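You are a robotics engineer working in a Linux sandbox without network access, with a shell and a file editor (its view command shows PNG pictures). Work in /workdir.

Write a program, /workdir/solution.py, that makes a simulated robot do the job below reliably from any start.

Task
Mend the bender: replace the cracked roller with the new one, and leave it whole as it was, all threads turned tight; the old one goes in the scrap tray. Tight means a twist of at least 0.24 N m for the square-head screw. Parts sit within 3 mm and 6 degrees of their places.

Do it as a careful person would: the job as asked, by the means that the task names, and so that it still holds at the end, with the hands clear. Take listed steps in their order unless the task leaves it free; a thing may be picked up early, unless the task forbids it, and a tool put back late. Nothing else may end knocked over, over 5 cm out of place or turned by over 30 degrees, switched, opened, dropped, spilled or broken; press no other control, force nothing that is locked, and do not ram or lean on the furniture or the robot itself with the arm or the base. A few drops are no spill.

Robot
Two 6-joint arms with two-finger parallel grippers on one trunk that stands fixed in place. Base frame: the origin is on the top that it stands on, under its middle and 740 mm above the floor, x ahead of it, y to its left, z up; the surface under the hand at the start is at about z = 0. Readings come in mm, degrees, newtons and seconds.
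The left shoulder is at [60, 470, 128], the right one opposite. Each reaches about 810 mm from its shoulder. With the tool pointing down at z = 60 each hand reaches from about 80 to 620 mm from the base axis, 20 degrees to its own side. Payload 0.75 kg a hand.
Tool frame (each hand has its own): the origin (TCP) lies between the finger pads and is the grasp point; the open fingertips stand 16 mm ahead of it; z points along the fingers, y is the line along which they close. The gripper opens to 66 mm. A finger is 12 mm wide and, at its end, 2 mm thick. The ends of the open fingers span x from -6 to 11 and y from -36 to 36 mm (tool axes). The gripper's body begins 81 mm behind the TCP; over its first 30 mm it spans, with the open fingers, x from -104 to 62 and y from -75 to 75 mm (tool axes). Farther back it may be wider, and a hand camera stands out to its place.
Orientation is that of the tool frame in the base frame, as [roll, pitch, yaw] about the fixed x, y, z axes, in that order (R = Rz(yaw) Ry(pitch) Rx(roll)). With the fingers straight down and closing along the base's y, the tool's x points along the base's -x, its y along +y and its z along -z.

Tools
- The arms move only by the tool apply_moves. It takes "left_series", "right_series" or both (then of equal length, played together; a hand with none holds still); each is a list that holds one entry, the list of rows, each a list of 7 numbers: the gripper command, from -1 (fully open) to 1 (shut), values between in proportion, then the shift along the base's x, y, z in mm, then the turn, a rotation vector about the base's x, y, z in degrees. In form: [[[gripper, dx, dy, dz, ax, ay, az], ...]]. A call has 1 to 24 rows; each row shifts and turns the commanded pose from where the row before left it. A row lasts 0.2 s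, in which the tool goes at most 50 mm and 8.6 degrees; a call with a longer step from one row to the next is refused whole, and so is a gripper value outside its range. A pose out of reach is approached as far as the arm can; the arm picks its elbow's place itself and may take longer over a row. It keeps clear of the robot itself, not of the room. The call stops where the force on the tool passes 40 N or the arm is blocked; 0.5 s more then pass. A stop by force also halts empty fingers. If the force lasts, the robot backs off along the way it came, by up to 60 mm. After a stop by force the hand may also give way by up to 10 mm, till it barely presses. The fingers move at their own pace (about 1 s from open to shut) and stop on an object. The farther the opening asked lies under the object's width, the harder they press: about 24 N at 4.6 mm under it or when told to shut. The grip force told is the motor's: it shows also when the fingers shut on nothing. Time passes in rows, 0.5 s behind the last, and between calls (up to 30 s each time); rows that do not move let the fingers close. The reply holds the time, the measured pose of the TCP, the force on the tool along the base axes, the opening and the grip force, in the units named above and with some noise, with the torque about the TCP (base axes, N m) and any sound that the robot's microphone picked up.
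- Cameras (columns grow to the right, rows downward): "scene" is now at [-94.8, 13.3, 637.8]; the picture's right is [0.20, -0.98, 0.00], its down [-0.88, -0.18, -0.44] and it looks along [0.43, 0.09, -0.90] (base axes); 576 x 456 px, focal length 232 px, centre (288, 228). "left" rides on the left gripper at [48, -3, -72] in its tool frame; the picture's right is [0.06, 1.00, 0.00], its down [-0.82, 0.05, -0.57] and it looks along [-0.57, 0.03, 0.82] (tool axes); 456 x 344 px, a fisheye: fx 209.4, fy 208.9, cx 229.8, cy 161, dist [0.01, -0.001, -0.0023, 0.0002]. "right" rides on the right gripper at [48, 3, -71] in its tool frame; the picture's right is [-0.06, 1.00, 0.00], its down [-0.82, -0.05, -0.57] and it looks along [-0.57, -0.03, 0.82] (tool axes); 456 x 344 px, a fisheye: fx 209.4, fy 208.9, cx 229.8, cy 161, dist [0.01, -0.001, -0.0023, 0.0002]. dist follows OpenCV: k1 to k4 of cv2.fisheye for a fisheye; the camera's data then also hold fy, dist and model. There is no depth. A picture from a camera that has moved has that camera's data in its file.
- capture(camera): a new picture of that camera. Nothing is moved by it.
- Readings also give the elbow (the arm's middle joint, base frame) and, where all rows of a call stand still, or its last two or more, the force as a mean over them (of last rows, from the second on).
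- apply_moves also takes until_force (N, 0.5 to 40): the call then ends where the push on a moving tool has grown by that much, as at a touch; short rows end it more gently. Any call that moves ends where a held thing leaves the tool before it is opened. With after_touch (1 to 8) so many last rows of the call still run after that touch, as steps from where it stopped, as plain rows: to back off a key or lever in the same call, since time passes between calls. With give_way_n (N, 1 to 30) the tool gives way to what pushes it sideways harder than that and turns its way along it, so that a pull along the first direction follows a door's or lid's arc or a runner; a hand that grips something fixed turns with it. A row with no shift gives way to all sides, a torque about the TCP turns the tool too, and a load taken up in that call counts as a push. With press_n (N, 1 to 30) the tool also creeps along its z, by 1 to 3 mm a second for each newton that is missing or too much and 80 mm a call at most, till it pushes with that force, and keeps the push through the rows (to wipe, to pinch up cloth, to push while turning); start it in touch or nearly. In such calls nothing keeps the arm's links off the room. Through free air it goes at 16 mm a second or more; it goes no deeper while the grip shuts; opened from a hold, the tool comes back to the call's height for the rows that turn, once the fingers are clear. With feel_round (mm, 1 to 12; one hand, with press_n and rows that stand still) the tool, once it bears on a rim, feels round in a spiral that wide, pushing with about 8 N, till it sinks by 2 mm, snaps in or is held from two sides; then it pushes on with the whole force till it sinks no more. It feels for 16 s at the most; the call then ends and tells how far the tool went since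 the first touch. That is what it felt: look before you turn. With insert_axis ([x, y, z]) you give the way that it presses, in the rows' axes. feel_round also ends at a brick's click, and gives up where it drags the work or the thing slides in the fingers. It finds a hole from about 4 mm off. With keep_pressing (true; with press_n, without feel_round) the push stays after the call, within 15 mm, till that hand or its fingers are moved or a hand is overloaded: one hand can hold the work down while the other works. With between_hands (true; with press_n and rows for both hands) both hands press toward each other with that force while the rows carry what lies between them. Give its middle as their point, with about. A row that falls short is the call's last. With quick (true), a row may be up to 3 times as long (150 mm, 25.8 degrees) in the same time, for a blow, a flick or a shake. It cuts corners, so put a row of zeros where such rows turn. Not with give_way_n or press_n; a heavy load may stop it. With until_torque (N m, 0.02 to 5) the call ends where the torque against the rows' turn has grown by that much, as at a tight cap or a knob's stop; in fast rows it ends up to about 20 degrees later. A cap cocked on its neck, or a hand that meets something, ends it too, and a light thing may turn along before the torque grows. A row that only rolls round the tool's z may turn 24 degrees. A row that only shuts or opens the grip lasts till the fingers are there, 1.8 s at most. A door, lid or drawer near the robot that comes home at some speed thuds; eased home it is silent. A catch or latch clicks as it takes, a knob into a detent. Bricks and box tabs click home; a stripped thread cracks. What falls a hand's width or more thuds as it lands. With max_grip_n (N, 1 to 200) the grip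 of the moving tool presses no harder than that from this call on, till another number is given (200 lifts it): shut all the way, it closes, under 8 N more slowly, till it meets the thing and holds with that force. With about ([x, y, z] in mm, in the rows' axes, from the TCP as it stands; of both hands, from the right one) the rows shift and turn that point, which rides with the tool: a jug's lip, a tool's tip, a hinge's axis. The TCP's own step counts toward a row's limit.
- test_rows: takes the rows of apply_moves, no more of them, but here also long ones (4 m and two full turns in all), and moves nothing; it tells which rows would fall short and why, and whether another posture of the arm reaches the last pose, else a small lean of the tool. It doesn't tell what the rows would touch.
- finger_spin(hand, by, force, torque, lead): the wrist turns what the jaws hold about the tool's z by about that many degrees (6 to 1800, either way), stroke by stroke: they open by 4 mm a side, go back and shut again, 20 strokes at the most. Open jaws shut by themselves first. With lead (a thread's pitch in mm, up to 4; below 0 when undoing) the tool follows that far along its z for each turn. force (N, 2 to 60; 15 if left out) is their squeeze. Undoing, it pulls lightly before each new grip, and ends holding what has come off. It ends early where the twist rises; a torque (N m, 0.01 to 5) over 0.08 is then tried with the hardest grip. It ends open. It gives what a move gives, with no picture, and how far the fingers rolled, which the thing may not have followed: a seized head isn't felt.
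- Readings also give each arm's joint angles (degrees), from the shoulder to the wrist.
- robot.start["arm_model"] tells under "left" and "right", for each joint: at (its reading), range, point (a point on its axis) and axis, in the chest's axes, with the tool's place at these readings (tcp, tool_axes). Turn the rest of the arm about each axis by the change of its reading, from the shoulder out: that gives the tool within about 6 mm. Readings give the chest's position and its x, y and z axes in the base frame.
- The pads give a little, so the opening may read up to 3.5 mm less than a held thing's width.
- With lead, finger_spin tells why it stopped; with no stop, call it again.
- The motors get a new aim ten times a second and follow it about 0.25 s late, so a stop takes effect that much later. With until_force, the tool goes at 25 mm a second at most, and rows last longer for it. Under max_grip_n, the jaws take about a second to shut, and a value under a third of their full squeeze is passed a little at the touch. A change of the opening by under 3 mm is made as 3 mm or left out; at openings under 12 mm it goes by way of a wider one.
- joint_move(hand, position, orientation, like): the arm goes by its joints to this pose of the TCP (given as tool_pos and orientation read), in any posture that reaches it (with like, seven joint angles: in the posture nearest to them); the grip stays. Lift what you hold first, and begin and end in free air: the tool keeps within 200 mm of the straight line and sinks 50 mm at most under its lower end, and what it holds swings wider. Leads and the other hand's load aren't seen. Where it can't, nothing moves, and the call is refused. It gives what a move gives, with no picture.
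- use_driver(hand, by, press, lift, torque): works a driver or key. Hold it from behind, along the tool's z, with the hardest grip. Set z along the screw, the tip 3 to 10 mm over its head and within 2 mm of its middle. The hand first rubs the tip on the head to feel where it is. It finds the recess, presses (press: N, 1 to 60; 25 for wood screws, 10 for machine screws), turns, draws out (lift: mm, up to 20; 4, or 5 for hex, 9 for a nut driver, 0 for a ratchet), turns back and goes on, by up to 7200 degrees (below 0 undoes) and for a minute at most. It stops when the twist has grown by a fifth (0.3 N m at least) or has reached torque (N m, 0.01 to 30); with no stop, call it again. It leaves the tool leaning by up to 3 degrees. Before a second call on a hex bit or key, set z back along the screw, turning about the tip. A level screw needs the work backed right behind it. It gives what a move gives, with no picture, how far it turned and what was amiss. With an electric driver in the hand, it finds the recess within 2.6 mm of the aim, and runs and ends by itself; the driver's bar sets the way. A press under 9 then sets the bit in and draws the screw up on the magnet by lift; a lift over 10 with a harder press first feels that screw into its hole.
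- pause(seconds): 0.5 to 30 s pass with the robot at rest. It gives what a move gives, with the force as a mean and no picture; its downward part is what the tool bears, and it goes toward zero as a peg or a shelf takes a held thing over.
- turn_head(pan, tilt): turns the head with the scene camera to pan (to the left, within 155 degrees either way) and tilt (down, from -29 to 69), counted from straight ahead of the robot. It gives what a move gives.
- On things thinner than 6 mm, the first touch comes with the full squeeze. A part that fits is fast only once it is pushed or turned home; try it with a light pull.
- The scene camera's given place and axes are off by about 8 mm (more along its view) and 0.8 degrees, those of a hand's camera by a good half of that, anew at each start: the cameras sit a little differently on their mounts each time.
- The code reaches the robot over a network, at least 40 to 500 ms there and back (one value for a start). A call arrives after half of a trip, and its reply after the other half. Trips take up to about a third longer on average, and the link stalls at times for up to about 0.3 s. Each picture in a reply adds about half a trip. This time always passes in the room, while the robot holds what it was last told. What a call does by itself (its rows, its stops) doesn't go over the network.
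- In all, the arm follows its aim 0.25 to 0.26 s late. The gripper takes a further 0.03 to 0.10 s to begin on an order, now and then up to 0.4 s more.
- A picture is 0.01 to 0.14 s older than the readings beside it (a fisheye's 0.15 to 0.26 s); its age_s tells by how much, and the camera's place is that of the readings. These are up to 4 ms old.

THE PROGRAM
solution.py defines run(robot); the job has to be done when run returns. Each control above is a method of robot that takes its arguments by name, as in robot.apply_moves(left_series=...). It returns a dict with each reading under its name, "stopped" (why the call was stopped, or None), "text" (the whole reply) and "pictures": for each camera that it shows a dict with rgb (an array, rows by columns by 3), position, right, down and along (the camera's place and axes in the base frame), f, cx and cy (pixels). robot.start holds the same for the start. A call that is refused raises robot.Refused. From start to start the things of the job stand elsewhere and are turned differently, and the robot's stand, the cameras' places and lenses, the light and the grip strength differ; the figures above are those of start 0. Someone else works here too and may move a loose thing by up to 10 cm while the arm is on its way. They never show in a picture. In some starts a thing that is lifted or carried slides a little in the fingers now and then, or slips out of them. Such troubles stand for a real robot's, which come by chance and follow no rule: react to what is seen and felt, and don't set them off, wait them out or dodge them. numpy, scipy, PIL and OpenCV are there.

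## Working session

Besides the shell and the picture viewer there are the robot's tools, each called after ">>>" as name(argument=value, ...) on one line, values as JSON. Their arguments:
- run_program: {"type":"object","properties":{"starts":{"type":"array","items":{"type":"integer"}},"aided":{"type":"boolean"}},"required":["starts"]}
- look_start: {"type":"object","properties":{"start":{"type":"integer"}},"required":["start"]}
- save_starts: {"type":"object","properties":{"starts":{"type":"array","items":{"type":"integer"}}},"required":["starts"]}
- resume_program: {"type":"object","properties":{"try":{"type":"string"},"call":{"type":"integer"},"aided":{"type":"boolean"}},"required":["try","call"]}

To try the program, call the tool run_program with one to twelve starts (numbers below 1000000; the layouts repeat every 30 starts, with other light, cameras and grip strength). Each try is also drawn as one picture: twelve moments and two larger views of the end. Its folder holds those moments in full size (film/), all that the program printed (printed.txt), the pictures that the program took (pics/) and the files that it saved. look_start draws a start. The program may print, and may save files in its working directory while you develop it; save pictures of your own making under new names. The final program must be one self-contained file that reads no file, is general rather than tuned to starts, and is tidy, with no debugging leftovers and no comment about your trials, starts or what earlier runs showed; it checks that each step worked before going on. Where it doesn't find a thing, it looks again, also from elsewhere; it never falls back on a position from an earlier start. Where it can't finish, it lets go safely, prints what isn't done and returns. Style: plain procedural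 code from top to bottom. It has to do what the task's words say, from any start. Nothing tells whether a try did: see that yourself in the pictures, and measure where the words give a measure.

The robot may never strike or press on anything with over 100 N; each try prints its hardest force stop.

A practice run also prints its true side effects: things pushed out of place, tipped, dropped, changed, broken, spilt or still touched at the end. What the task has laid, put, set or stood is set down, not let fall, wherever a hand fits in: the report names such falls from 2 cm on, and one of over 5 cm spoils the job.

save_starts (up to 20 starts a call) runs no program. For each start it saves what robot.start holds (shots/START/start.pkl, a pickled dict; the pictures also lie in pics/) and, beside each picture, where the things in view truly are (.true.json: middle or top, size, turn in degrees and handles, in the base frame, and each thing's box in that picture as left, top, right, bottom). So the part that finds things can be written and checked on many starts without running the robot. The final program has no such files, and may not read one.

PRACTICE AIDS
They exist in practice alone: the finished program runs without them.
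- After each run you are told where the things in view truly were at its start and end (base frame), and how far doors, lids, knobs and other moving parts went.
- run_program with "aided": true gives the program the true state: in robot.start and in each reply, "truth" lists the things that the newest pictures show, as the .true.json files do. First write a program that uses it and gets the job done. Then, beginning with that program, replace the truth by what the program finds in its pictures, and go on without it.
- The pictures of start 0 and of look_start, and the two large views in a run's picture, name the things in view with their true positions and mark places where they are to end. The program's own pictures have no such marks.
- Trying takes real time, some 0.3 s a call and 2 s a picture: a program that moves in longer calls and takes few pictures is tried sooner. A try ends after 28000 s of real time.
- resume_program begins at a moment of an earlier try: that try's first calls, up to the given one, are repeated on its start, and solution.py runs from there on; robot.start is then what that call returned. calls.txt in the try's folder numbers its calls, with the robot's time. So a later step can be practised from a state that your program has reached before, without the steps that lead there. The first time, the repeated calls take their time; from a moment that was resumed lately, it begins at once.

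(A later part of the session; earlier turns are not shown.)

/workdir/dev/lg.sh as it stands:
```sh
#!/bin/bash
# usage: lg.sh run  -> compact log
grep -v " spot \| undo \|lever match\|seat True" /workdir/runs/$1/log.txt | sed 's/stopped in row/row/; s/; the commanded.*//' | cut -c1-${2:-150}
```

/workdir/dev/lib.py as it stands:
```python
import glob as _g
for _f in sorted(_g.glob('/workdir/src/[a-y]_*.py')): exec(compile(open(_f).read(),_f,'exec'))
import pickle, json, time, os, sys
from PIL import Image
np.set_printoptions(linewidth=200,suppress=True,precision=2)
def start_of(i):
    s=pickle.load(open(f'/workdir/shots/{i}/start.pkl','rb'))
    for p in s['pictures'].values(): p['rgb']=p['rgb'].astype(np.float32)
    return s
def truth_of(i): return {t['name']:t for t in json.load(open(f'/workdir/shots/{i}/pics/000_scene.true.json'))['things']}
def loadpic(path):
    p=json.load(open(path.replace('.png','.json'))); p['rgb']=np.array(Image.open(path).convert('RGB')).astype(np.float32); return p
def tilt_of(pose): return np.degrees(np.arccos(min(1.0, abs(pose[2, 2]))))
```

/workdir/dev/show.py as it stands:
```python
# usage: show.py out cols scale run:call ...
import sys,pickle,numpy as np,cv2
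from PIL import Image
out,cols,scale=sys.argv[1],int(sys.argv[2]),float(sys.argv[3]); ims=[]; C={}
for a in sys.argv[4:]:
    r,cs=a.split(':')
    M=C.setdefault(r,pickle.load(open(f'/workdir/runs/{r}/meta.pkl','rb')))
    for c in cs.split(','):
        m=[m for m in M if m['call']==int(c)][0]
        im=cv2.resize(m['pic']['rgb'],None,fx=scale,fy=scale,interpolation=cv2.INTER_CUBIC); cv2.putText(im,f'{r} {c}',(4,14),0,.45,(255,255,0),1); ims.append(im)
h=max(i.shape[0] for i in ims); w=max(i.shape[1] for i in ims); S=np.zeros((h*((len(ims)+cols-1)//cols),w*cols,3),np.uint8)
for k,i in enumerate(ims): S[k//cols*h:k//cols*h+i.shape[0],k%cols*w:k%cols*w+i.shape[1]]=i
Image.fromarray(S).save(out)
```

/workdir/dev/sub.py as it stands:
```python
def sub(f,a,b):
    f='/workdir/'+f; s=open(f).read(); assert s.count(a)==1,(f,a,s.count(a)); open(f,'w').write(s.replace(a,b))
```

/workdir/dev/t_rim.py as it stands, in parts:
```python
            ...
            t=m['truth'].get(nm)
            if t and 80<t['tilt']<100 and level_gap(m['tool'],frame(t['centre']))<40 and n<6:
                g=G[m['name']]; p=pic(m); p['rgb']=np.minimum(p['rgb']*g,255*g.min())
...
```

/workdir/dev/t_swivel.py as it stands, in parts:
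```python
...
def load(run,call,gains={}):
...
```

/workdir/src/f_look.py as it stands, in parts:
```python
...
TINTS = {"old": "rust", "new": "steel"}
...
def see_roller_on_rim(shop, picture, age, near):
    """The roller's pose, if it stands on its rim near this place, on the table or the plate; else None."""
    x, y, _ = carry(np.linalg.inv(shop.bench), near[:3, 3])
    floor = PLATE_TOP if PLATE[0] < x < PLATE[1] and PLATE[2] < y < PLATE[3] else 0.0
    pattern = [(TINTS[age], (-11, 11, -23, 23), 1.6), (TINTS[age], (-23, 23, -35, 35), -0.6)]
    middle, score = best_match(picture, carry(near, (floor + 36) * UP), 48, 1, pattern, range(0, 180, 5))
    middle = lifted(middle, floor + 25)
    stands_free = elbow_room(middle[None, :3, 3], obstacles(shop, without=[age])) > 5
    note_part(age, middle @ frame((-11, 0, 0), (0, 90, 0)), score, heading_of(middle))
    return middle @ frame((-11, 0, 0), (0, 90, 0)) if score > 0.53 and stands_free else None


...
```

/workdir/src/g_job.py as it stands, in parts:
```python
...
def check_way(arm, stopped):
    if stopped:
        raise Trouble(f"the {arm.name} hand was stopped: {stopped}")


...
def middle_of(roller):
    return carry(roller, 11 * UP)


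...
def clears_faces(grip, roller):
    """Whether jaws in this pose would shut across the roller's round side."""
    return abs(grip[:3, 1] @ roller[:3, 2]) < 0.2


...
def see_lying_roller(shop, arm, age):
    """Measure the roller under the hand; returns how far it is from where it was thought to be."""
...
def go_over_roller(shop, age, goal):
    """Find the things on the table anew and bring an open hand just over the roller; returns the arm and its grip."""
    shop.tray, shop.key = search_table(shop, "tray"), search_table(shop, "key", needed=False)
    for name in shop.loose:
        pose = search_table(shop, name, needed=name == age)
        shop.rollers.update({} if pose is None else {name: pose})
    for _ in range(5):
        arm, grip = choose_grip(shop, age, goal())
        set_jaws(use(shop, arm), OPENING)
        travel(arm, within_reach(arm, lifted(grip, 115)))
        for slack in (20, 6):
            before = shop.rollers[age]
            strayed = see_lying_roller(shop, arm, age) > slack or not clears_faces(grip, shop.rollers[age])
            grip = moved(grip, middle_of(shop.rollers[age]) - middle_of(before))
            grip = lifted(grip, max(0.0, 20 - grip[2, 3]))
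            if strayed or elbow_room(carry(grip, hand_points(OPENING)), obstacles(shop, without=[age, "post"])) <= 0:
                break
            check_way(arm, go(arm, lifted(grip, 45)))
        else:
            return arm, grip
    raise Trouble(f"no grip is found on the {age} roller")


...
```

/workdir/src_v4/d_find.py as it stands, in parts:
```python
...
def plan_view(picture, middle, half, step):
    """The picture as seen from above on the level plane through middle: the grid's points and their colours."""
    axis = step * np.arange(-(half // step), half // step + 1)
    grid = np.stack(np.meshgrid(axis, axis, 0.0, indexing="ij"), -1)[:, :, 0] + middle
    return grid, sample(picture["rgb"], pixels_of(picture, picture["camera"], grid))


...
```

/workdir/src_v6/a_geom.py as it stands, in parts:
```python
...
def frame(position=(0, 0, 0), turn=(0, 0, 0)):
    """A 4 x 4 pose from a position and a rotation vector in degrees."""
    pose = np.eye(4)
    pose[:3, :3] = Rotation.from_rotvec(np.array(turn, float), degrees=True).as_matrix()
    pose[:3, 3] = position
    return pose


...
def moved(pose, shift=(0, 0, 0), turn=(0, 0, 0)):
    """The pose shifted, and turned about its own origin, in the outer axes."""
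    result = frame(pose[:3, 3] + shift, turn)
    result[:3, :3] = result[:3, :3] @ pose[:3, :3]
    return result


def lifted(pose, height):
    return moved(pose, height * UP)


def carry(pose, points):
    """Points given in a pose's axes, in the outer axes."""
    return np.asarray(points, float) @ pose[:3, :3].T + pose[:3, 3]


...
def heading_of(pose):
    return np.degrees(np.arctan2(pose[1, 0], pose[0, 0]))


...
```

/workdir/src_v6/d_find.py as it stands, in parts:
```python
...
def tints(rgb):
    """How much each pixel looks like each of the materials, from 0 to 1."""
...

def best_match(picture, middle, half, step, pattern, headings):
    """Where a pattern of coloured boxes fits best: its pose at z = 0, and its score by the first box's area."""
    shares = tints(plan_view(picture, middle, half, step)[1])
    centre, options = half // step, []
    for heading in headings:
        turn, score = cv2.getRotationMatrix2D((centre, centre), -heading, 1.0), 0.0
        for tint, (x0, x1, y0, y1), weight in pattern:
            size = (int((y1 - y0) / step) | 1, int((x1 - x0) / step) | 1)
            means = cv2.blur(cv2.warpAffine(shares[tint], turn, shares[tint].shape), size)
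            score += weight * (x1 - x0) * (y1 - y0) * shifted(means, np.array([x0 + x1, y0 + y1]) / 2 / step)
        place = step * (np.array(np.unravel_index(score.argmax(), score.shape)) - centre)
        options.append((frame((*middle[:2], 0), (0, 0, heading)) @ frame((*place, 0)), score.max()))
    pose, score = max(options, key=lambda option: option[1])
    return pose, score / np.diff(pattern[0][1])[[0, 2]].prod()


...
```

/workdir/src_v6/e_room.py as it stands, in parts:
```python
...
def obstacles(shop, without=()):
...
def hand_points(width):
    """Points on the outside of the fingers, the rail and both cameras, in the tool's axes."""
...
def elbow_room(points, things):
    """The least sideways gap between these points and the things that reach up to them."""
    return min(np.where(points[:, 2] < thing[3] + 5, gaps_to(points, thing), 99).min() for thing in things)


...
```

```bash
cd /workdir; dev/lg.sh 053_start261 190 | sed -n '/STAND/,$p' | head -90
```

```text
#157 237s STAND [163.8 184.5   0. ] False
#164 253s TROUBLE injected ['faulty:130']
#207 320s gain 0.65267175 [160. 180.  40.]
#213 327s  see new [-225.7   51.3   63. ] 0.14 0.39 err [-79.5 -82.4  49. ] tilt 4.4/90
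#213 327s  see new [-143.3  126.    25. ] 0.60 110.00 err [0.1 2.4 0. ] tilt 90.0/90
#219 334s  see new [-147.   119.2   -0.7] 0.12 0.13 err [  0.  -14.9 -14.7] tilt 0.1/90
#219 334s  see new [-138.2  126.2   25. ] 0.59 105.00 err [6.1 2.8 0. ] tilt 90.0/90
#222 337s  see new [-145.6  135.1   -5. ] 0.12 0.12 err [  1.4   0.9 -19. ] tilt 0.7/90
#222 337s  see new [-146.   124.2   25. ] 0.59 105.00 err [-1.6  0.9  0. ] tilt 90.0/90
#227 342s  see new [-145.8  120.5    2.6] 0.12 0.11 err [  1.2 -13.6 -11.4] tilt 0.2/90
#227 342s  see new [-138.4  127.1   25. ] 0.60 105.00 err [5.9 3.8 0. ] tilt 90.0/90
#231 347s  see new [-145.7  134.8   -5.6] 0.12 0.16 err [  1.4   0.6 -19.6] tilt 1.1/90
#231 347s  see new [-146.   124.2   25. ] 0.59 105.00 err [-1.6  0.9  0. ] tilt 90.0/90
#236 352s  see new [-145.4  119.2   -0.7] 0.11 0.09 err [  1.6 -14.7 -14.7] tilt 0.1/90
#236 352s  see new [-138.2  126.2   25. ] 0.58 105.00 err [6.1 2.8 0. ] tilt 90.0/90
#240 356s  see new [-146.4  138.4    1.1] 0.12 0.12 err [  0.8   4.2 -12.9] tilt 1.7/90
#240 356s  see new [-146.   124.2   25. ] 0.60 105.00 err [-1.6  0.9  0. ] tilt 90.0/90
#245 361s  see new [-145.3  120.     1.2] 0.12 0.11 err [  1.7 -14.  -12.8] tilt 0.2/90
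#245 361s  see new [-138.2  126.2   25. ] 0.58 105.00 err [6.1 2.8 0. ] tilt 90.0/90
#248 364s  see new [-145.7  136.4   -3.6] 0.12 0.11 err [  1.4   1.9 -17.6] tilt 2.3/90
#248 364s  see new [-146.   124.2   25. ] 0.60 105.00 err [-1.6  0.9  0. ] tilt 90.0/90
#248 364s TROUBLE no grip is found on the new roller ['faulty:102', 'fit_new_roller:576', 'go_over_roller:447']
#293 432s gain 0.6662823 [163. 180.  40.]
#299 440s  see new [-67.2  81.7  32.7] 0.17 0.24 err [ 79.8 -51.9  18.7] tilt 1.9/90
#299 440s  see new [-145.4  125.2   25. ] 0.69 110.00 err [-2.   1.6  0. ] tilt 90.0/90
#304 446s  see new [-144.7  120.     1.4] 0.12 0.13 err [  2.2 -14.  -12.6] tilt 0.2/90
#304 446s  see new [-138.3  125.9   25. ] 0.59 105.00 err [6.  2.6 0. ] tilt 90.0/90
#307 449s  see new [-146.3  135.5   -3.7] 0.13 0.13 err [  0.8   1.3 -17.7] tilt 1.5/90
#307 449s  see new [-146.1  124.    25. ] 0.60 105.00 err [-1.7  0.7  0. ] tilt 90.0/90
#312 454s  see new [-144.9  119.5   -2.8] 0.12 0.11 err [  2.1 -14.5 -16.8] tilt 0.1/90
#312 454s  see new [-138.3  125.9   25. ] 0.58 105.00 err [6.  2.6 0. ] tilt 90.0/90
#316 458s  see new [-146.1  134.7   -5.5] 0.14 0.14 err [  1.    0.5 -19.5] tilt 1.1/90
#316 458s  see new [-145.1  124.2   25. ] 0.60 105.00 err [-0.8  0.9  0. ] tilt 90.0/90
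#321 463s  see new [-147.2  120.3    5.5] 0.12 0.10 err [ -0.1 -13.7  -8.5] tilt 0.2/90
#321 463s  see new [-138.5  126.9   25. ] 0.59 105.00 err [5.8 3.6 0. ] tilt 90.0/90
#324 466s  see new [-145.7  134.8   -6.7] 0.13 0.14 err [  1.3   0.3 -20.7] tilt 2.6/90
#324 466s  see new [-145.1  124.2   25. ] 0.60 105.00 err [-0.8  0.9  0. ] tilt 90.0/90
#330 472s  see new [-142.   120.2    1. ] 0.13 0.10 err [  5.  -13.8 -13. ] tilt 0.2/90
#330 472s  see new [-138.3  125.9   25. ] 0.60 105.00 err [6.  2.6 0. ] tilt 90.0/90
#334 476s  see new [-146.9  134.2   -8.6] 0.14 0.16 err [  0.3  -0.2 -22.6] tilt 2.1/90
#334 476s  see new [-145.1  124.2   25. ] 0.60 105.00 err [-0.8  0.9  0. ] tilt 90.0/90
#334 476s TROUBLE no grip is found on the new roller ['faulty:102', 'fit_new_roller:576', 'go_over_roller:447']
#379 544s gain 0.6629265 [160. 177.  40.]
#384 550s  see new [-227.7   45.2   59.3] 0.14 0.36 err [-81.4 -88.5  45.3] tilt 4.1/90
#384 550s  see new [-143.4  126.1   25. ] 0.64 110.00 err [-0.   2.5  0. ] tilt 90.0/90
#389 555s  see new [-144.3  120.5    1. ] 0.12 0.14 err [  2.7 -13.6 -13. ] tilt 0.2/90
#389 555s  see new [-138.3  126.3   25. ] 0.59 105.00 err [6.1 3.  0. ] tilt 90.0/90
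#393 560s  see new [-145.9  134.7   -5. ] 0.13 0.13 err [  1.2   0.5 -19. ] tilt 0.9/90
#393 560s  see new [-145.8  123.4   25. ] 0.60 105.00 err [-1.5  0.1  0. ] tilt 90.0/90
#399 566s  see new [-144.3  120.1   -0.7] 0.12 0.12 err [  2.7 -13.9 -14.7] tilt 0.3/90
#399 566s  see new [-138.3  126.3   25. ] 0.59 105.00 err [6.1 3.  0. ] tilt 90.0/90
#403 570s  see new [-145.9  135.2   -5.9] 0.13 0.13 err [  1.1   1.  -19.9] tilt 1.4/90
#403 570s  see new [-146.   124.4   25. ] 0.60 105.00 err [-1.7  1.1  0. ] tilt 90.0/90
#408 575s  see new [-144.9  119.5    0.9] 0.12 0.10 err [  2.  -14.5 -13.1] tilt 0.2/90
#408 575s  see new [-138.3  126.3   25. ] 0.60 105.00 err [6.1 3.  0. ] tilt 90.0/90
#412 579s  see new [-145.7  135.2   -4.6] 0.12 0.16 err [  1.4   1.  -18.6] tilt 1.5/90
#412 579s  see new [-145.8  123.4   25. ] 0.59 105.00 err [-1.5  0.1  0. ] tilt 90.0/90
#417 584s  see new [-144.4  120.3    0.6] 0.12 0.10 err [  2.6 -13.7 -13.4] tilt 0.2/90
#417 584s  see new [-138.3  126.3   25. ] 0.60 105.00 err [6.1 3.  0. ] tilt 90.0/90
#420 588s  see new [-145.1  136.1   -1.9] 0.13 0.13 err [  1.9   1.8 -15.9] tilt 1.5/90
#420 588s  see new [-144.8  123.7   25. ] 0.59 105.00 err [-0.5  0.3  0. ] tilt 90.0/90
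#420 588s TROUBLE no grip is found on the new roller ['faulty:102', 'fit_new_roller:576', 'go_over_roller:447']
#465 656s gain 0.6566565 [160. 177.  40.]
#471 663s  see new [-135.   123.7   -2.4] 0.14 0.17 err [ 12.  -10.4 -16.4] tilt 0.3/90
#471 663s  see new [-144.4  125.8   25. ] 0.61 110.00 err [-0.9  2.2  0. ] tilt 90.0/90
#477 669s  see new [-145.1  119.7   -0. ] 0.13 0.10 err [  1.9 -14.3 -14. ] tilt 0.1/90
#477 669s  see new [-138.3  126.3   25. ] 0.57 105.00 err [6.1 2.9 0. ] tilt 90.0/90
#480 672s  see new [-145.8  135.2   -4.3] 0.13 0.14 err [  1.2   1.  -18.3] tilt 0.8/90
#480 672s  see new [-146.   124.3   25. ] 0.60 105.00 err [-1.7  1.   0. ] tilt 90.0/90
#485 678s  see new [-145.6  120.2    2.6] 0.12 0.11 err [  1.4 -13.8 -11.4] tilt 0.2/90
#485 678s  see new [-138.3  126.3   25. ] 0.59 105.00 err [6.1 2.9 0. ] tilt 90.0/90
#489 682s  see new [-146.2  134.8   -6.9] 0.13 0.13 err [  1.    0.5 -20.9] tilt 1.9/90
#489 682s  see new [-145.   124.6   25. ] 0.60 105.00 err [-0.7  1.2  0. ] tilt 90.0/90
#495 688s  see new [-143.8  121.1    2. ] 0.12 0.09 err [  3.3 -13.  -12. ] tilt 0.4/90
#495 688s  see new [-138.3  126.3   25. ] 0.59 105.00 err [6.1 2.9 0. ] tilt 90.0/90
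#499 692s  see new [-145.8  135.9   -2.6] 0.12 0.16 err [  1.2   1.5 -16.6] tilt 2.1/90
#499 692s  see new [-144.8  123.6   25. ] 0.60 105.00 err [-0.5  0.3  0. ] tilt 90.0/90
#504 697s  see new [-144.5  119.8   -0.1] 0.12 0.11 err [  2.5 -14.2 -14.1] tilt 0.1/90
#504 697s  see new [-138.3  126.3   25. ] 0.59 105.00 err [6.1 2.9 0. ] tilt 90.0/90
#508 702s  see new [-145.5  136.2   -2.3] 0.12 0.13 err [  1.5   1.9 -16.3] tilt 1.7/90
#508 702s  see new [-146.   124.3   25. ] 0.60 105.00 err [-1.7  1.   0. ] tilt 90.0/90
#508 702s TROUBLE no grip is found on the new roller ['faulty:102', 'fit_new_roller:576', 'go_over_roller:447']
#553 770s gain 0.6482635 [160. 177.  40.]
#559 778s  see new [-228.2   44.9   58.8] 0.13 0.34 err [-81.9 -88.7  44.8] tilt 4.0/90
#559 778s  see new [-144.4  125.8   25. ] 0.63 110.00 err [-0.9  2.2  0. ] tilt 90.0/90
#564 783s  see new [-143.7  121.4    3.4] 0.12 0.12 err [  3.3 -12.7 -10.6] tilt 0.5/90
#564 783s  see new [-138.3  126.3   25. ] 0.58 105.00 err [6.1 2.9 0. ] tilt 90.0/90
#568 787s  see new [-146.2  135.3   -4.6] 0.12 0.16 err [  0.8   0.8 -18.6] tilt 2.2/90
#568 787s  see new [-145.8  123.3   25. ] 0.59 105.00 err [-1.4  0.   0. ] tilt 90.0/90
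#573 792s  see new [-147.1  120.6    6.5] 0.11 0.11 err [ -0.1 -13.4  -7.5] tilt 0.0/90
```

```bash
cd /workdir; dev/lg.sh 053_start263 190 | sed -n '/STAND/,$p' | head -60; grep -h "TEXT\|STOP" runs/053*/log.txt | grep -v "torque grew" | cut -c1-200 | head -20
```

```text
#154 237s STAND [ 205.1 -254.6    0. ] False
#160 252s TROUBLE injected ['faulty:130']
#205 321s gain 0.6319661 [ 229. -249.   40.]
#209 328s  see new [ -52.4 -342.    -2.3] 0.10 0.09 err [-17.4   9.  -16.3] tilt 0.2/90
#209 328s  see new [ -50.2 -345.7   25. ] 0.70 5.00 err [-4.3  6.2  0. ] tilt 90.0/90
#214 336s  see new [ -36.4 -345.6   -0.3] 0.11 0.12 err [ -1.5   5.4 -14.3] tilt 0.4/90
#214 336s  see new [  -2.5 -377.1   25. ] 0.65 0.00 err [ 43.5 -26.2   0. ] tilt 90.0/90
#219 341s  see new [ -41.6 -345.4    5.7] 0.11 0.13 err [-7.2  5.3 -8.3] tilt 3.3/90
#219 341s  see new [  65.1 -404.8   25. ] 0.80 175.00 err [ 89.1 -52.7   0. ] tilt 90.0/90
#224 351s  see new [  -3.6 -486.5   20. ] 0.05 0.09 err [  31.5 -135.4    6. ] tilt 0.5/90
#224 351s  see new [  -1.3 -430.2   25. ] 0.66 10.00 err [ 44.6 -77.4   0. ] tilt 90.0/90
#228 356s  see new [ -48.  -346.7    5.9] 0.10 0.10 err [-12.9   4.2  -8.1] tilt 0.5/90
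#228 356s  see new [ -45.5 -456.9   25. ] 0.56 10.00 err [   0.4 -104.1    0. ] tilt 90.0/90
#228 356s TROUBLE no grip is found on the new roller ['faulty:102', 'fit_new_roller:576', 'go_over_roller:447']
#271 420s gain 0.6466243 [ 229. -249.   40.]
#276 429s  see new [ -51.8 -346.     1.7] 0.10 0.11 err [-16.9   5.  -12.3] tilt 0.3/90
#276 429s  see new [ -50.2 -345.7   25. ] 0.71 5.00 err [-4.3  6.2  0. ] tilt 90.0/90
#281 436s  see new [ -36.7 -345.6   -0.6] 0.11 0.13 err [ -1.8   5.4 -14.6] tilt 0.3/90
#281 436s  see new [  -2.5 -375.1   25. ] 0.64 0.00 err [ 43.5 -24.2   0. ] tilt 90.0/90
#285 440s  see new [ -42.9 -345.     3. ] 0.11 0.12 err [ -8.3   5.7 -11. ] tilt 2.9/90
#285 440s  see new [  63.  -404.7   25. ] 0.75 170.00 err [ 87.2 -51.7   0. ] tilt 90.0/90
#290 450s  see new [  -5.3 -418.5   -0.8] 0.04 0.13 err [ 29.7 -67.5 -14.8] tilt 0.1/90
#290 450s  see new [  -5.1 -426.2   25. ] 0.69 5.00 err [ 40.9 -74.4   0. ] tilt 90.0/90
#294 455s  see new [ -24.2 -345.     4.6] 0.10 0.14 err [10.7  5.6 -9.4] tilt 1.6/90
#294 455s  see new [ -46.3 -459.5   25. ] 0.58 15.00 err [  -0.6 -105.8    0. ] tilt 90.0/90
#294 455s TROUBLE no grip is found on the new roller ['faulty:102', 'fit_new_roller:576', 'go_over_roller:447']
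#337 518s gain 0.63982743 [ 226. -249.   40.]
#342 526s  see new [ -51.2 -344.    -0.3] 0.09 0.10 err [-16.2   7.  -14.3] tilt 0.1/90
#342 526s  see new [ -49.2 -345.3   25. ] 0.70 5.00 err [-3.3  6.5  0. ] tilt 90.0/90
#347 533s  see new [ -36.3 -345.7   -0.1] 0.10 0.13 err [ -1.3   5.3 -14.1] tilt 0.2/90
#347 533s  see new [  -1.5 -375.8   25. ] 0.69 0.00 err [ 44.5 -24.9   0. ] tilt 90.0/90
#351 537s  see new [ -38.2 -346.3    9.3] 0.10 0.17 err [-3.6  4.5 -4.7] tilt 2.6/90
#351 537s  see new [  66.2 -402.5   25. ] 0.71 175.00 err [ 90.2 -50.4   0. ] tilt 90.0/90
#356 547s  see new [  -2.1 -470.8   52.7] 0.05 0.10 err [  32.8 -119.7   38.7] tilt 0.2/90
#356 547s  see new [  -2.3 -423.    25. ] 0.74 5.00 err [ 43.7 -71.1   0. ] tilt 90.0/90
#360 552s  see new [ -47.1 -344.4   -4.1] 0.10 0.14 err [-12.1   6.7 -18.1] tilt 0.5/90
#360 552s  see new [ -43.4 -456.3   25. ] 0.56 15.00 err [   2.2 -102.5    0. ] tilt 90.0/90
#360 552s TROUBLE no grip is found on the new roller ['faulty:102', 'fit_new_roller:576', 'go_over_roller:447']
#403 616s gain 0.62727803 [ 226. -249.   40.]
#407 623s  see new [ -51.  -345.3    1.2] 0.09 0.10 err [-16.    5.7 -12.8] tilt 0.1/90
#407 623s  see new [ -50.3 -344.4   25. ] 0.73 5.00 err [-4.3  7.4  0. ] tilt 90.0/90
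#412 630s  see new [ -36.3 -346.     0.1] 0.11 0.12 err [ -1.4   5.  -13.9] tilt 0.2/90
#412 630s  see new [  -2.6 -372.9   25. ] 0.73 0.00 err [ 43.4 -22.    0. ] tilt 90.0/90
#416 634s  see new [ -42.6 -345.3    2.6] 0.12 0.14 err [ -8.1   5.4 -11.4] tilt 2.9/90
#416 634s  see new [  63.  -402.4   25. ] 0.76 170.00 err [ 87.1 -49.4   0. ] tilt 90.0/90
#422 645s  see new [  -4.9 -475.2   18.7] 0.05 0.07 err [  30.1 -124.2    4.7] tilt 0.3/90
#422 645s  see new [  -5.3 -422.    25. ] 0.65 5.00 err [ 40.6 -70.1   0. ] tilt 90.0/90
#426 650s  see new [ -23.9 -344.5    4.8] 0.10 0.17 err [11.   6.3 -9.2] tilt 1.3/90
#426 650s  see new [ -49.4 -449.6   25. ] 0.55 10.00 err [ -3.6 -96.8   0. ] tilt 90.0/90
#426 650s TROUBLE no grip is found on the new roller ['faulty:102', 'fit_new_roller:576', 'go_over_roller:447']
#469 714s gain 0.64391595 [ 226. -249.   40.]
#474 722s  see new [ -50.9 -345.7    0.2] 0.09 0.10 err [-15.9   5.3 -13.8] tilt 0.2/90
#474 722s  see new [ -49.2 -345.3   25. ] 0.68 5.00 err [-3.3  6.5  0. ] tilt 90.0/90
#480 730s  see new [ -36.4 -345.7   -1. ] 0.11 0.13 err [ -1.5   5.3 -15. ] tilt 0.4/90
#480 730s  see new [  -1.5 -374.8   25. ] 0.68 0.00 err [ 44.5 -23.9   0. ] tilt 90.0/90
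#484 734s  see new [ -46.1 -344.5   -3.9] 0.11 0.18 err [-11.6   6.3 -17.9] tilt 2.6/90
#484 734s  see new [  64.  -404.3   25. ] 0.77 170.00 err [ 88.2 -51.3   0. ] tilt 90.0/90
#489 744s  see new [  -3.8 -414.9   43.4] 0.05 0.07 err [ 31.2 -63.8  29.4] tilt 0.1/90
#489 744s  see new [  -2.2 -428.8   25. ] 0.71 10.00 err [ 43.7 -76.    0. ] tilt 90.0/90
#493 749s  see new [ -46.8 -345.2   -3.7] 0.10 0.12 err [-11.8   5.9 -17.7] tilt 0.5/90
#706 966s TEXT right hand out of reach, approached as far as the arm can: row 5 (row 5: the arm would meet the robot's body; short by 6.0 mm and 3.0 degrees)
```

```bash
cd /workdir; python3 dev/show.py /tmp/a.png 3 1 053_start263:209,214,219,224 053_start261:219,222
```

```text
(no output)
```

View /tmp/a.png

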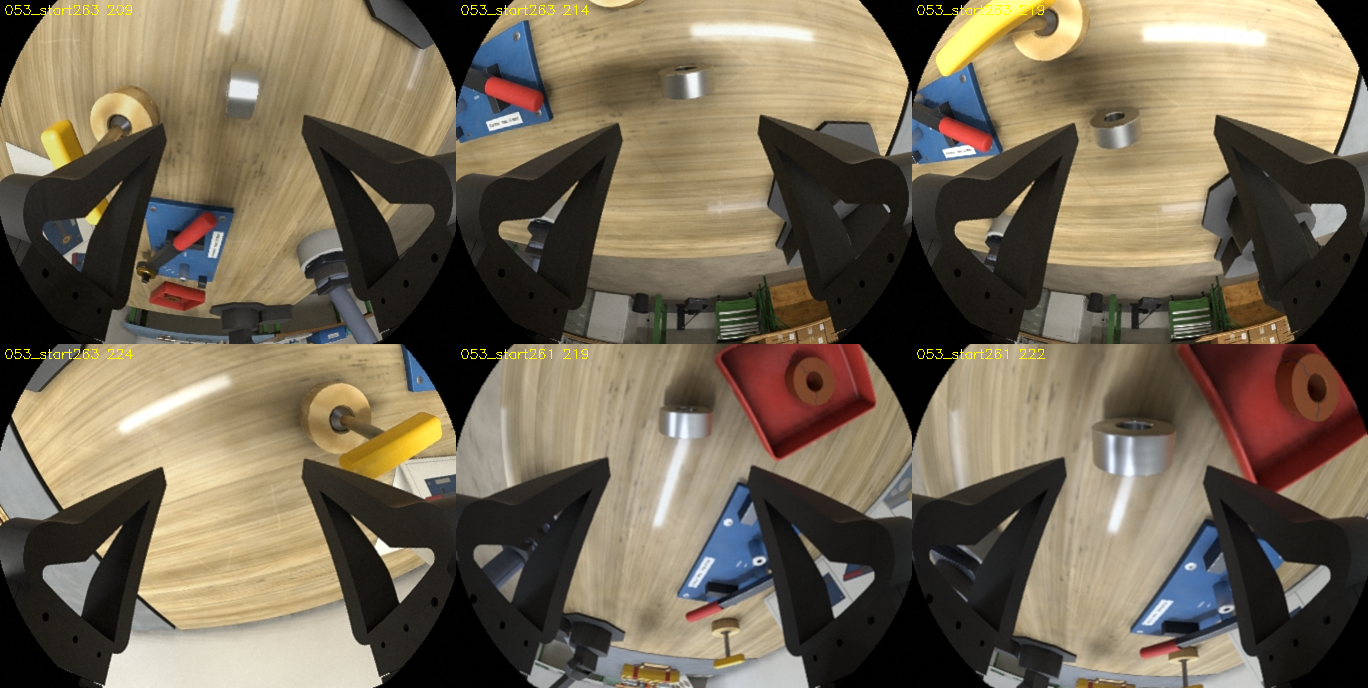

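```bash
cd /workdir; sed -i 's/and n<6:/and n<7:/' dev/t_rim.py; python3 dev/t_rim.py; cat > /tmp/t1.py <<'E'
exec(open('/workdir/dev/lib.py').read())
D=pickle.load(open('/tmp/rim.pkl','rb'))
def noglare(p,th,k):
    rgb=p['rgb']; g=cv2.dilate((rgb.min(2)>th*np.nanmax(rgb)).astype(np.uint8),np.ones((k,k),np.uint8))
    return dict(p,rgb=np.where(g[...,None],np.nan,rgb))
for d,call,age,p,c,tool in D:
    out=[]
    for half,h,th,k in ((48,36,2,1),(48,36,.9,3),(48,36,.9,7),(70,36,.9,5),(70,36,.8,3)):
        near=frame(c*[1,1,0])+0; near[:2,3]+= (6,-5)
        near[2,3]=12*(c[2]>31)
        pattern = [(TINTS[age], (-11, 11, -23, 23), 1.6), (TINTS[age], (-23, 23, -35, 35), -0.6)]
        pose, score = best_match(noglare(p,th,k), carry(near, h * UP), half, 1, pattern, range(0, 180, 5))
        e=(pose[:2,3]-c[:2])
        out.append(f"{e[0]:4.0f}{e[1]:4.0f} {heading_of(pose):4.0f} {score:.2f}")
    print(d[:3],d[-3:],call,age,f"{tool[2,3]:3.0f}",' | '.join(out))
E
python3 /tmp/t1.py
```

```text
61
052 261 213 new 138    3  -1   85 0.63 |   -1   0   80 0.31 |   -3  -0   85 0.20 |   -1   0   80 0.25 |   -2   1   85 0.23
052 261 217 new  82    2  -2   80 0.68 |    3  -0   80 0.39 |    3  -0   80 0.29 |    3  -0   80 0.36 |    3  -0   80 0.33
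052 262 210 new 137   -3   7  175 0.60 |   -3   7  175 0.41 |   -3   7  175 0.32 |   -3   7  175 0.36 |   -3   7  175 0.36
052 262 215 new 149   -2   8  175 0.63 |   -2   8  175 0.40 |   -2   8  175 0.31 |   -2   8  175 0.35 |   -2   8  175 0.37
052 262 218 new  79   -6   8  175 0.61 |   -6   8  175 0.61 |   -6   8  175 0.61 |   -6   8  175 0.61 |   -6   8  175 0.61
052 263 213 new 137   -2  12  130 0.64 |   -2  12  130 0.50 |    7   7   45 0.46 |   -2  12  130 0.46 |   -2  12  130 0.48
052 263 218 new 146   -0  12  130 0.68 |   -1  12  125 0.47 |   -1  12  125 0.37 |   -1  12  125 0.41 |   -1  12  125 0.39
052 263 222 new  78   -2  14  130 0.63 |   -2  14  130 0.56 |   -2  14  130 0.50 |   -2  14  130 0.53 |   -2  14  130 0.53
052 264 210 new 137   -2   1   75 0.73 |  -36 -41  160 0.61 |  -36 -41  160 0.61 |  -32 -38   25 0.50 |   -2   1   75 0.38
052 264 215 new 153    3  -1   80 0.57 |    9 -27  155 0.41 |    6 -43    5 0.41 |    9 -34  165 0.44 |    3  -1   80 0.39
052 264 219 new  78    1  -5   75 0.59 |    1  -4   80 0.48 |   11 -23  175 0.43 |    1  -4   80 0.45 |    1  -4   80 0.47
052 265 206 new 136    1   0  120 0.70 |    6   3  115 0.52 |   19   0   40 0.42 |    6   4  110 0.44 |    5   3  110 0.44
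052 265 211 new 147  -15 -49  165 0.51 |   15   5   55 0.41 |   15   6   60 0.39 |   15   6   60 0.40 |   15   6   60 0.37
052 265 256 new 137    2  -0  120 0.70 |    6   3  115 0.54 |   19  -0   40 0.42 |    6   3  115 0.46 |   20  -2   35 0.44
052 265 262 new 149    0   5  115 0.78 |    0   5  115 0.76 |    0   5  115 0.73 |    0   5  115 0.75 |    0   5  115 0.70
052 265 266 new  82   -2   7  115 0.77 |   -2   7  115 0.77 |   -2   7  115 0.77 |   -2   7  115 0.77 |   -2   7  115 0.77
052 266 219 new 138    5   2  145 0.56 |   12   5   60 0.37 |   12   5   60 0.34 |   71 -30   70 0.53 |   58 -18    5 0.54
052 266 231 new 161    4   0  145 0.73 |    3   1  145 0.44 |    3   1  145 0.34 |   71 -32   60 0.56 |   71 -32   60 0.56
052 266 236 new 142   -3  -7  150 0.62 |   55 -20    5 0.44 |   55 -20    5 0.44 |   55 -20    0 0.54 |   55 -20    0 0.54
052 266 241 new 146    1   1  145 0.66 |   55 -20    5 0.48 |   55 -20    5 0.48 |   54 -23    5 0.52 |   54 -23    5 0.52
052 266 244 new  76   55 -16    5 0.55 |   55 -16    5 0.56 |   55 -19    5 0.57 |   53 -17   10 0.53 |   53 -17   10 0.54
052 266 292 new 135   -4  -7  145 0.59 |   55 -18    5 0.45 |   55 -19    5 0.48 |   54 -20   10 0.54 |   54 -20   10 0.55
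052 266 358 new 134    4   0  145 0.50 |   53 -17    5 0.42 |   53 -19    5 0.42 |   55 -18   15 0.54 |   55 -18   15 0.54
053 261 213 new 135   -2  -0  110 0.60 |   16  -2   30 0.27 |   14   5   30 0.20 |   14   3   30 0.23 |   14   3   30 0.22
053 261 219 new 147    3   1  105 0.59 |    4  -8    0 0.36 |   12  -2   25 0.29 |    9  -3   30 0.30 |    3   2  105 0.31
053 261 222 new  75   -3  -2  105 0.59 |   -3  -1  105 0.46 |   -3  -1  105 0.37 |   -3  -1  105 0.41 |   -3  -1  105 0.43
053 261 227 new 146    4   1  105 0.60 |    4  -9    0 0.37 |    7  -7  165 0.30 |    7  -8  165 0.33 |    4   2  105 0.34
053 261 231 new  75   -4  -2  105 0.59 |   -4  -2  105 0.43 |   -0   7   60 0.36 |   -4  -2  105 0.40 |   -4  -2  105 0.40
053 261 236 new 144    4   1  105 0.58 |    4   1  105 0.35 |   11  -3   25 0.29 |    9  -2   30 0.30 |    3   3   90 0.31
053 261 240 new  74   -4  -2  105 0.59 |    3  -5    0 0.43 |    4  -4    5 0.39 |    3  -5    0 0.41 |   -4  -2  105 0.41
053 263 209 new 137   -1   5    5 0.70 |   -1   5    5 0.38 |   -1   5    5 0.32 |   -1   5    5 0.35 |   -1   5    5 0.35
053 263 214 new 151   50 -31  170 0.65 |   -6   2    5 0.39 |   -6   2    5 0.31 |   -6   2    5 0.36 |   -6   2    5 0.35
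053 263 276 new 138   -1   5    5 0.71 |   -1   5    5 0.38 |   -1   5    5 0.30 |   -1   5    5 0.34 |   -1   5    5 0.35
053 263 281 new 147   50 -31  170 0.67 |   -6   2    5 0.38 |   -6   2    5 0.30 |   -6   2    5 0.34 |   -6   2    5 0.34
053 263 342 new 138   -1   6    5 0.70 |   -1   6    5 0.37 |   -1   6    5 0.30 |   -1   6    5 0.33 |   -1   6    5 0.35
053 263 347 new 148   50 -31  170 0.64 |   -6   2    5 0.42 |   -6   2    5 0.35 |   -6   2    5 0.39 |   -6   2    5 0.37
053 263 407 new 138   -1   6    5 0.73 |   -1   6    5 0.39 |   -1   6    5 0.32 |   -1   6    5 0.36 |   -1   6    5 0.37
053 265 213 new 135    1   0  120 0.63 |    5   3  120 0.54 |    4   3  115 0.42 |    4   3  115 0.49 |    4   3  115 0.48
053 265 218 new 147  -19 -48  165 0.48 |   27   2   65 0.45 |   27   2   65 0.49 |   34  63  175 0.47 |   79  -2   75 0.48
053 265 265 new 135    1   0  120 0.63 |    5   3  120 0.52 |    4   3  115 0.41 |    4   3  115 0.47 |   79  -4   75 0.46
053 265 271 new 146   -0   4  115 0.76 |    0   5  115 0.75 |    0   6  110 0.70 |    0   5  115 0.72 |    0   5  115 0.69
053 265 275 new  75   -2   7  110 0.73 |   -1   7  110 0.75 |   -1   7  110 0.75 |   -1   7  110 0.75 |   -1   7  110 0.75
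053 266 225 new 138    5   3  145 0.56 |   12   6   60 0.32 |   12   5   60 0.30 |   72 -29   70 0.53 |   59 -17    5 0.53
053 266 229 new  82   -1  -4  145 0.57 |   56 -12   10 0.43 |   56 -13   10 0.44 |   55 -15    0 0.55 |   55 -15    0 0.55
053 266 234 new 148   -2  -6  145 0.59 |   -2  -4  145 0.35 |   56 -16   10 0.30 |   57 -16    0 0.53 |   57 -16    0 0.53
053 266 237 new  77    5   3  140 0.51 |   56 -12   10 0.46 |   55 -14    5 0.47 |   54 -15   15 0.55 |   54 -15   10 0.55
053 266 288 new 137    3   3  145 0.68 |    3   3  145 0.42 |    2   2  140 0.33 |   71 -30   70 0.50 |   71 -30   70 0.50
053 266 294 new 148   -1   4  145 0.68 |   -1   4  145 0.53 |    3   8   50 0.45 |   72 -30   60 0.56 |   72 -30   60 0.56
053 266 300 new 147   -1   4  145 0.66 |   -1   4  145 0.51 |   -1   4  145 0.44 |   73 -29   60 0.55 |   73 -29   60 0.55
053 267 213 new 146    1  -5   25 0.55 |    5   9  105 0.55 |    6   9  100 0.54 |    6   9  100 0.55 |    5   9  105 0.55
053 267 218 new 146   -2  -4   25 0.70 |   52 -26  175 0.65 |   52 -26  175 0.65 |  -64  65    0 0.79 |  -64  65    0 0.79
053 267 221 new  71   -4  -7   25 0.63 |   -4  -7   25 0.63 |   -4  -7   25 0.63 |   -4  -7   25 0.63 |   -4  -7   25 0.59
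053 268 359 new 137   -4   3  160 0.64 |   -5   1  160 0.36 |   -5   1  160 0.28 |   65  45   15 0.53 |   -5   1  160 0.33
053 268 363 new  81   -5   3  160 0.61 |   -5   4  155 0.45 |   -5   4  155 0.40 |   -5   4  155 0.43 |   -5   4  155 0.42
051 258 141 old 136    1  -1  110 0.92 |    1  -1  110 0.92 |    1  -1  110 0.92 |    1  -1  110 0.92 |    1  -1  110 0.92
051 258 153 old 135   -2  -0  110 0.75 |   -2  -0  110 0.75 |   -2  -0  110 0.75 |   -2  -0  110 0.75 |   -2  -0  110 0.75
051 258 167 old 136    1  -0  110 0.90 |    1  -0  110 0.90 |    1  -0  110 0.90 |    1  -0  110 0.90 |    1  -0  110 0.90
051 258 180 old 137    1  -1  110 0.92 |    1  -1  110 0.92 |    1  -1  110 0.92 |    1  -1  110 0.92 |    1  -1  110 0.92
051 258 193 old 133   -2  -1  110 0.76 |   -2  -1  110 0.76 |   -2  -1  110 0.76 |   -2  -1  110 0.76 |   -2  -1  110 0.76
051 258 207 old 135    1  -0  110 0.89 |    1  -0  110 0.89 |    1  -0  110 0.89 |    1  -0  110 0.89 |    1  -0  110 0.89
051 258 221 old 135    1  -1  110 0.91 |    1  -1  110 0.91 |    1  -1  110 0.91 |    1  -1  110 0.91 |    1  -1  110 0.91
```

```bash
cd /workdir; python3 - <<'E'
exec(open('dev/sub.py').read())
sub('src/d_find.py','''def best_match(picture, middle, half, step, pattern, headings):
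    """Where a pattern of coloured boxes fits best: its pose at z = 0, and its score by the first box's area."""
    shares = tints(plan_view(picture, middle, half, step)[1])
    centre, options = half // step, []
    for heading in headings:
        turn, score = cv2.getRotationMatrix2D((centre, centre), -heading, 1.0), 0.0
''','''def best_match(picture, middle, half, step, pattern, headings, within=np.inf):
    """Where a pattern of coloured boxes fits best: its pose at z = 0, and its score by the first box's area."""
    grid, rgb = plan_view(picture, middle, half, step)
    shares, too_far = tints(rgb), np.linalg.norm(grid - middle, axis=-1) > within
    centre, options = half // step, []
    for heading in headings:
        turn, score = cv2.getRotationMatrix2D((centre, centre), -heading, 1.0), -1e9 * too_far
''')
sub('src/f_look.py','48, 1, pattern, range(0, 180, 5))','70, 1, pattern, range(0, 180, 5), 30)')
sub('src/g_job.py','''        for slack in (20, 6):
            before = shop.rollers[age]
            strayed = see_lying_roller(shop, arm, age) > slack or not clears_faces(grip, shop.rollers[age])
            grip = moved(grip, middle_of(shop.rollers[age]) - middle_of(before))
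            grip = lifted(grip, max(0.0, 20 - grip[2, 3]))
            if strayed or elbow_room(carry(grip, hand_points(OPENING)), obstacles(shop, without=[age, "post"])) <= 0:
                break
            check_way(arm, go(arm, lifted(grip, 45)))
        else:
            return arm, grip
''','''        for from_near in (False, True, True):
            before = shop.rollers[age]
            error = see_lying_roller(shop, arm, age)
            grip = moved(grip, middle_of(shop.rollers[age]) - middle_of(before))
            grip = lifted(grip, max(0.0, 20 - grip[2, 3]))
            room = elbow_room(carry(grip, hand_points(OPENING)), obstacles(shop, without=[age, "post"]))
            if error > 20 or room <= 0 or not clears_faces(grip, shop.rollers[age]):
                break
            check_way(arm, go(arm, lifted(grip, 45)))
            if from_near and error < 6:
                return arm, grip
''')
E
cat > /tmp/t1.py <<'E'
exec(open('/workdir/dev/lib.py').read())
D=pickle.load(open('/tmp/rim.pkl','rb'))
for d,call,age,p,c,tool in D:
    out=[]
    for dx in ((6,-5),(20,0),(-10,-18)):
        near=frame(c*[1,1,0])+0; near[:2,3]+= dx
        near[2,3]=12*(c[2]>31)
        pattern = [(TINTS[age], (-11, 11, -23, 23), 1.6), (TINTS[age], (-23, 23, -35, 35), -0.6)]
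        pose, score = best_match(p, carry(near, 36 * UP), 70, 1, pattern, range(0, 180, 5),30)
        e=(pose[:2,3]-c[:2])
        out.append(f"{e[0]:4.0f}{e[1]:4.0f} {heading_of(pose):4.0f} {score:.2f}")
        if np.abs(e).max()>14 or score<.53: out[-1]+='*'
    if any('*' in o for o in out): print(d[:3],d[-3:],call,age,f"{tool[2,3]:3.0f}",' | '.join(out))
E
python3 /tmp/t1.py
```

```text
052 263 222 new  78   -2  14  130 0.63* |   -2  14  130 0.63* |   -6  11  130 0.63
052 265 211 new 147    4  -2  125 0.48* |    4  -3  125 0.48* |  -13 -48  175 0.49*
052 266 244 new  76    4   3  145 0.51* |    4   3  145 0.51* |    4   2  145 0.51*
052 266 358 new 134    4   0  145 0.50* |    4   0  150 0.50* |    4   0  145 0.50*
053 265 218 new 147   -2   0   95 0.39* |   -3  -0   95 0.39* |  -17 -47  175 0.49*
053 266 237 new  77    4   3  145 0.51* |   -1  -4  145 0.51* |    5   2  140 0.51*
```

```bash
cd /workdir; sed -i 's/if score > 0.53 and stands_free/if score > 0.5 and stands_free/' src/f_look.py; grep -n "stands_free" src/f_look.py
```

```text
134:    stands_free = elbow_room(middle[None, :3, 3], obstacles(shop, without=[age])) > 5
136:    return middle @ frame((-11, 0, 0), (0, 90, 0)) if score > 0.5 and stands_free else None
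```

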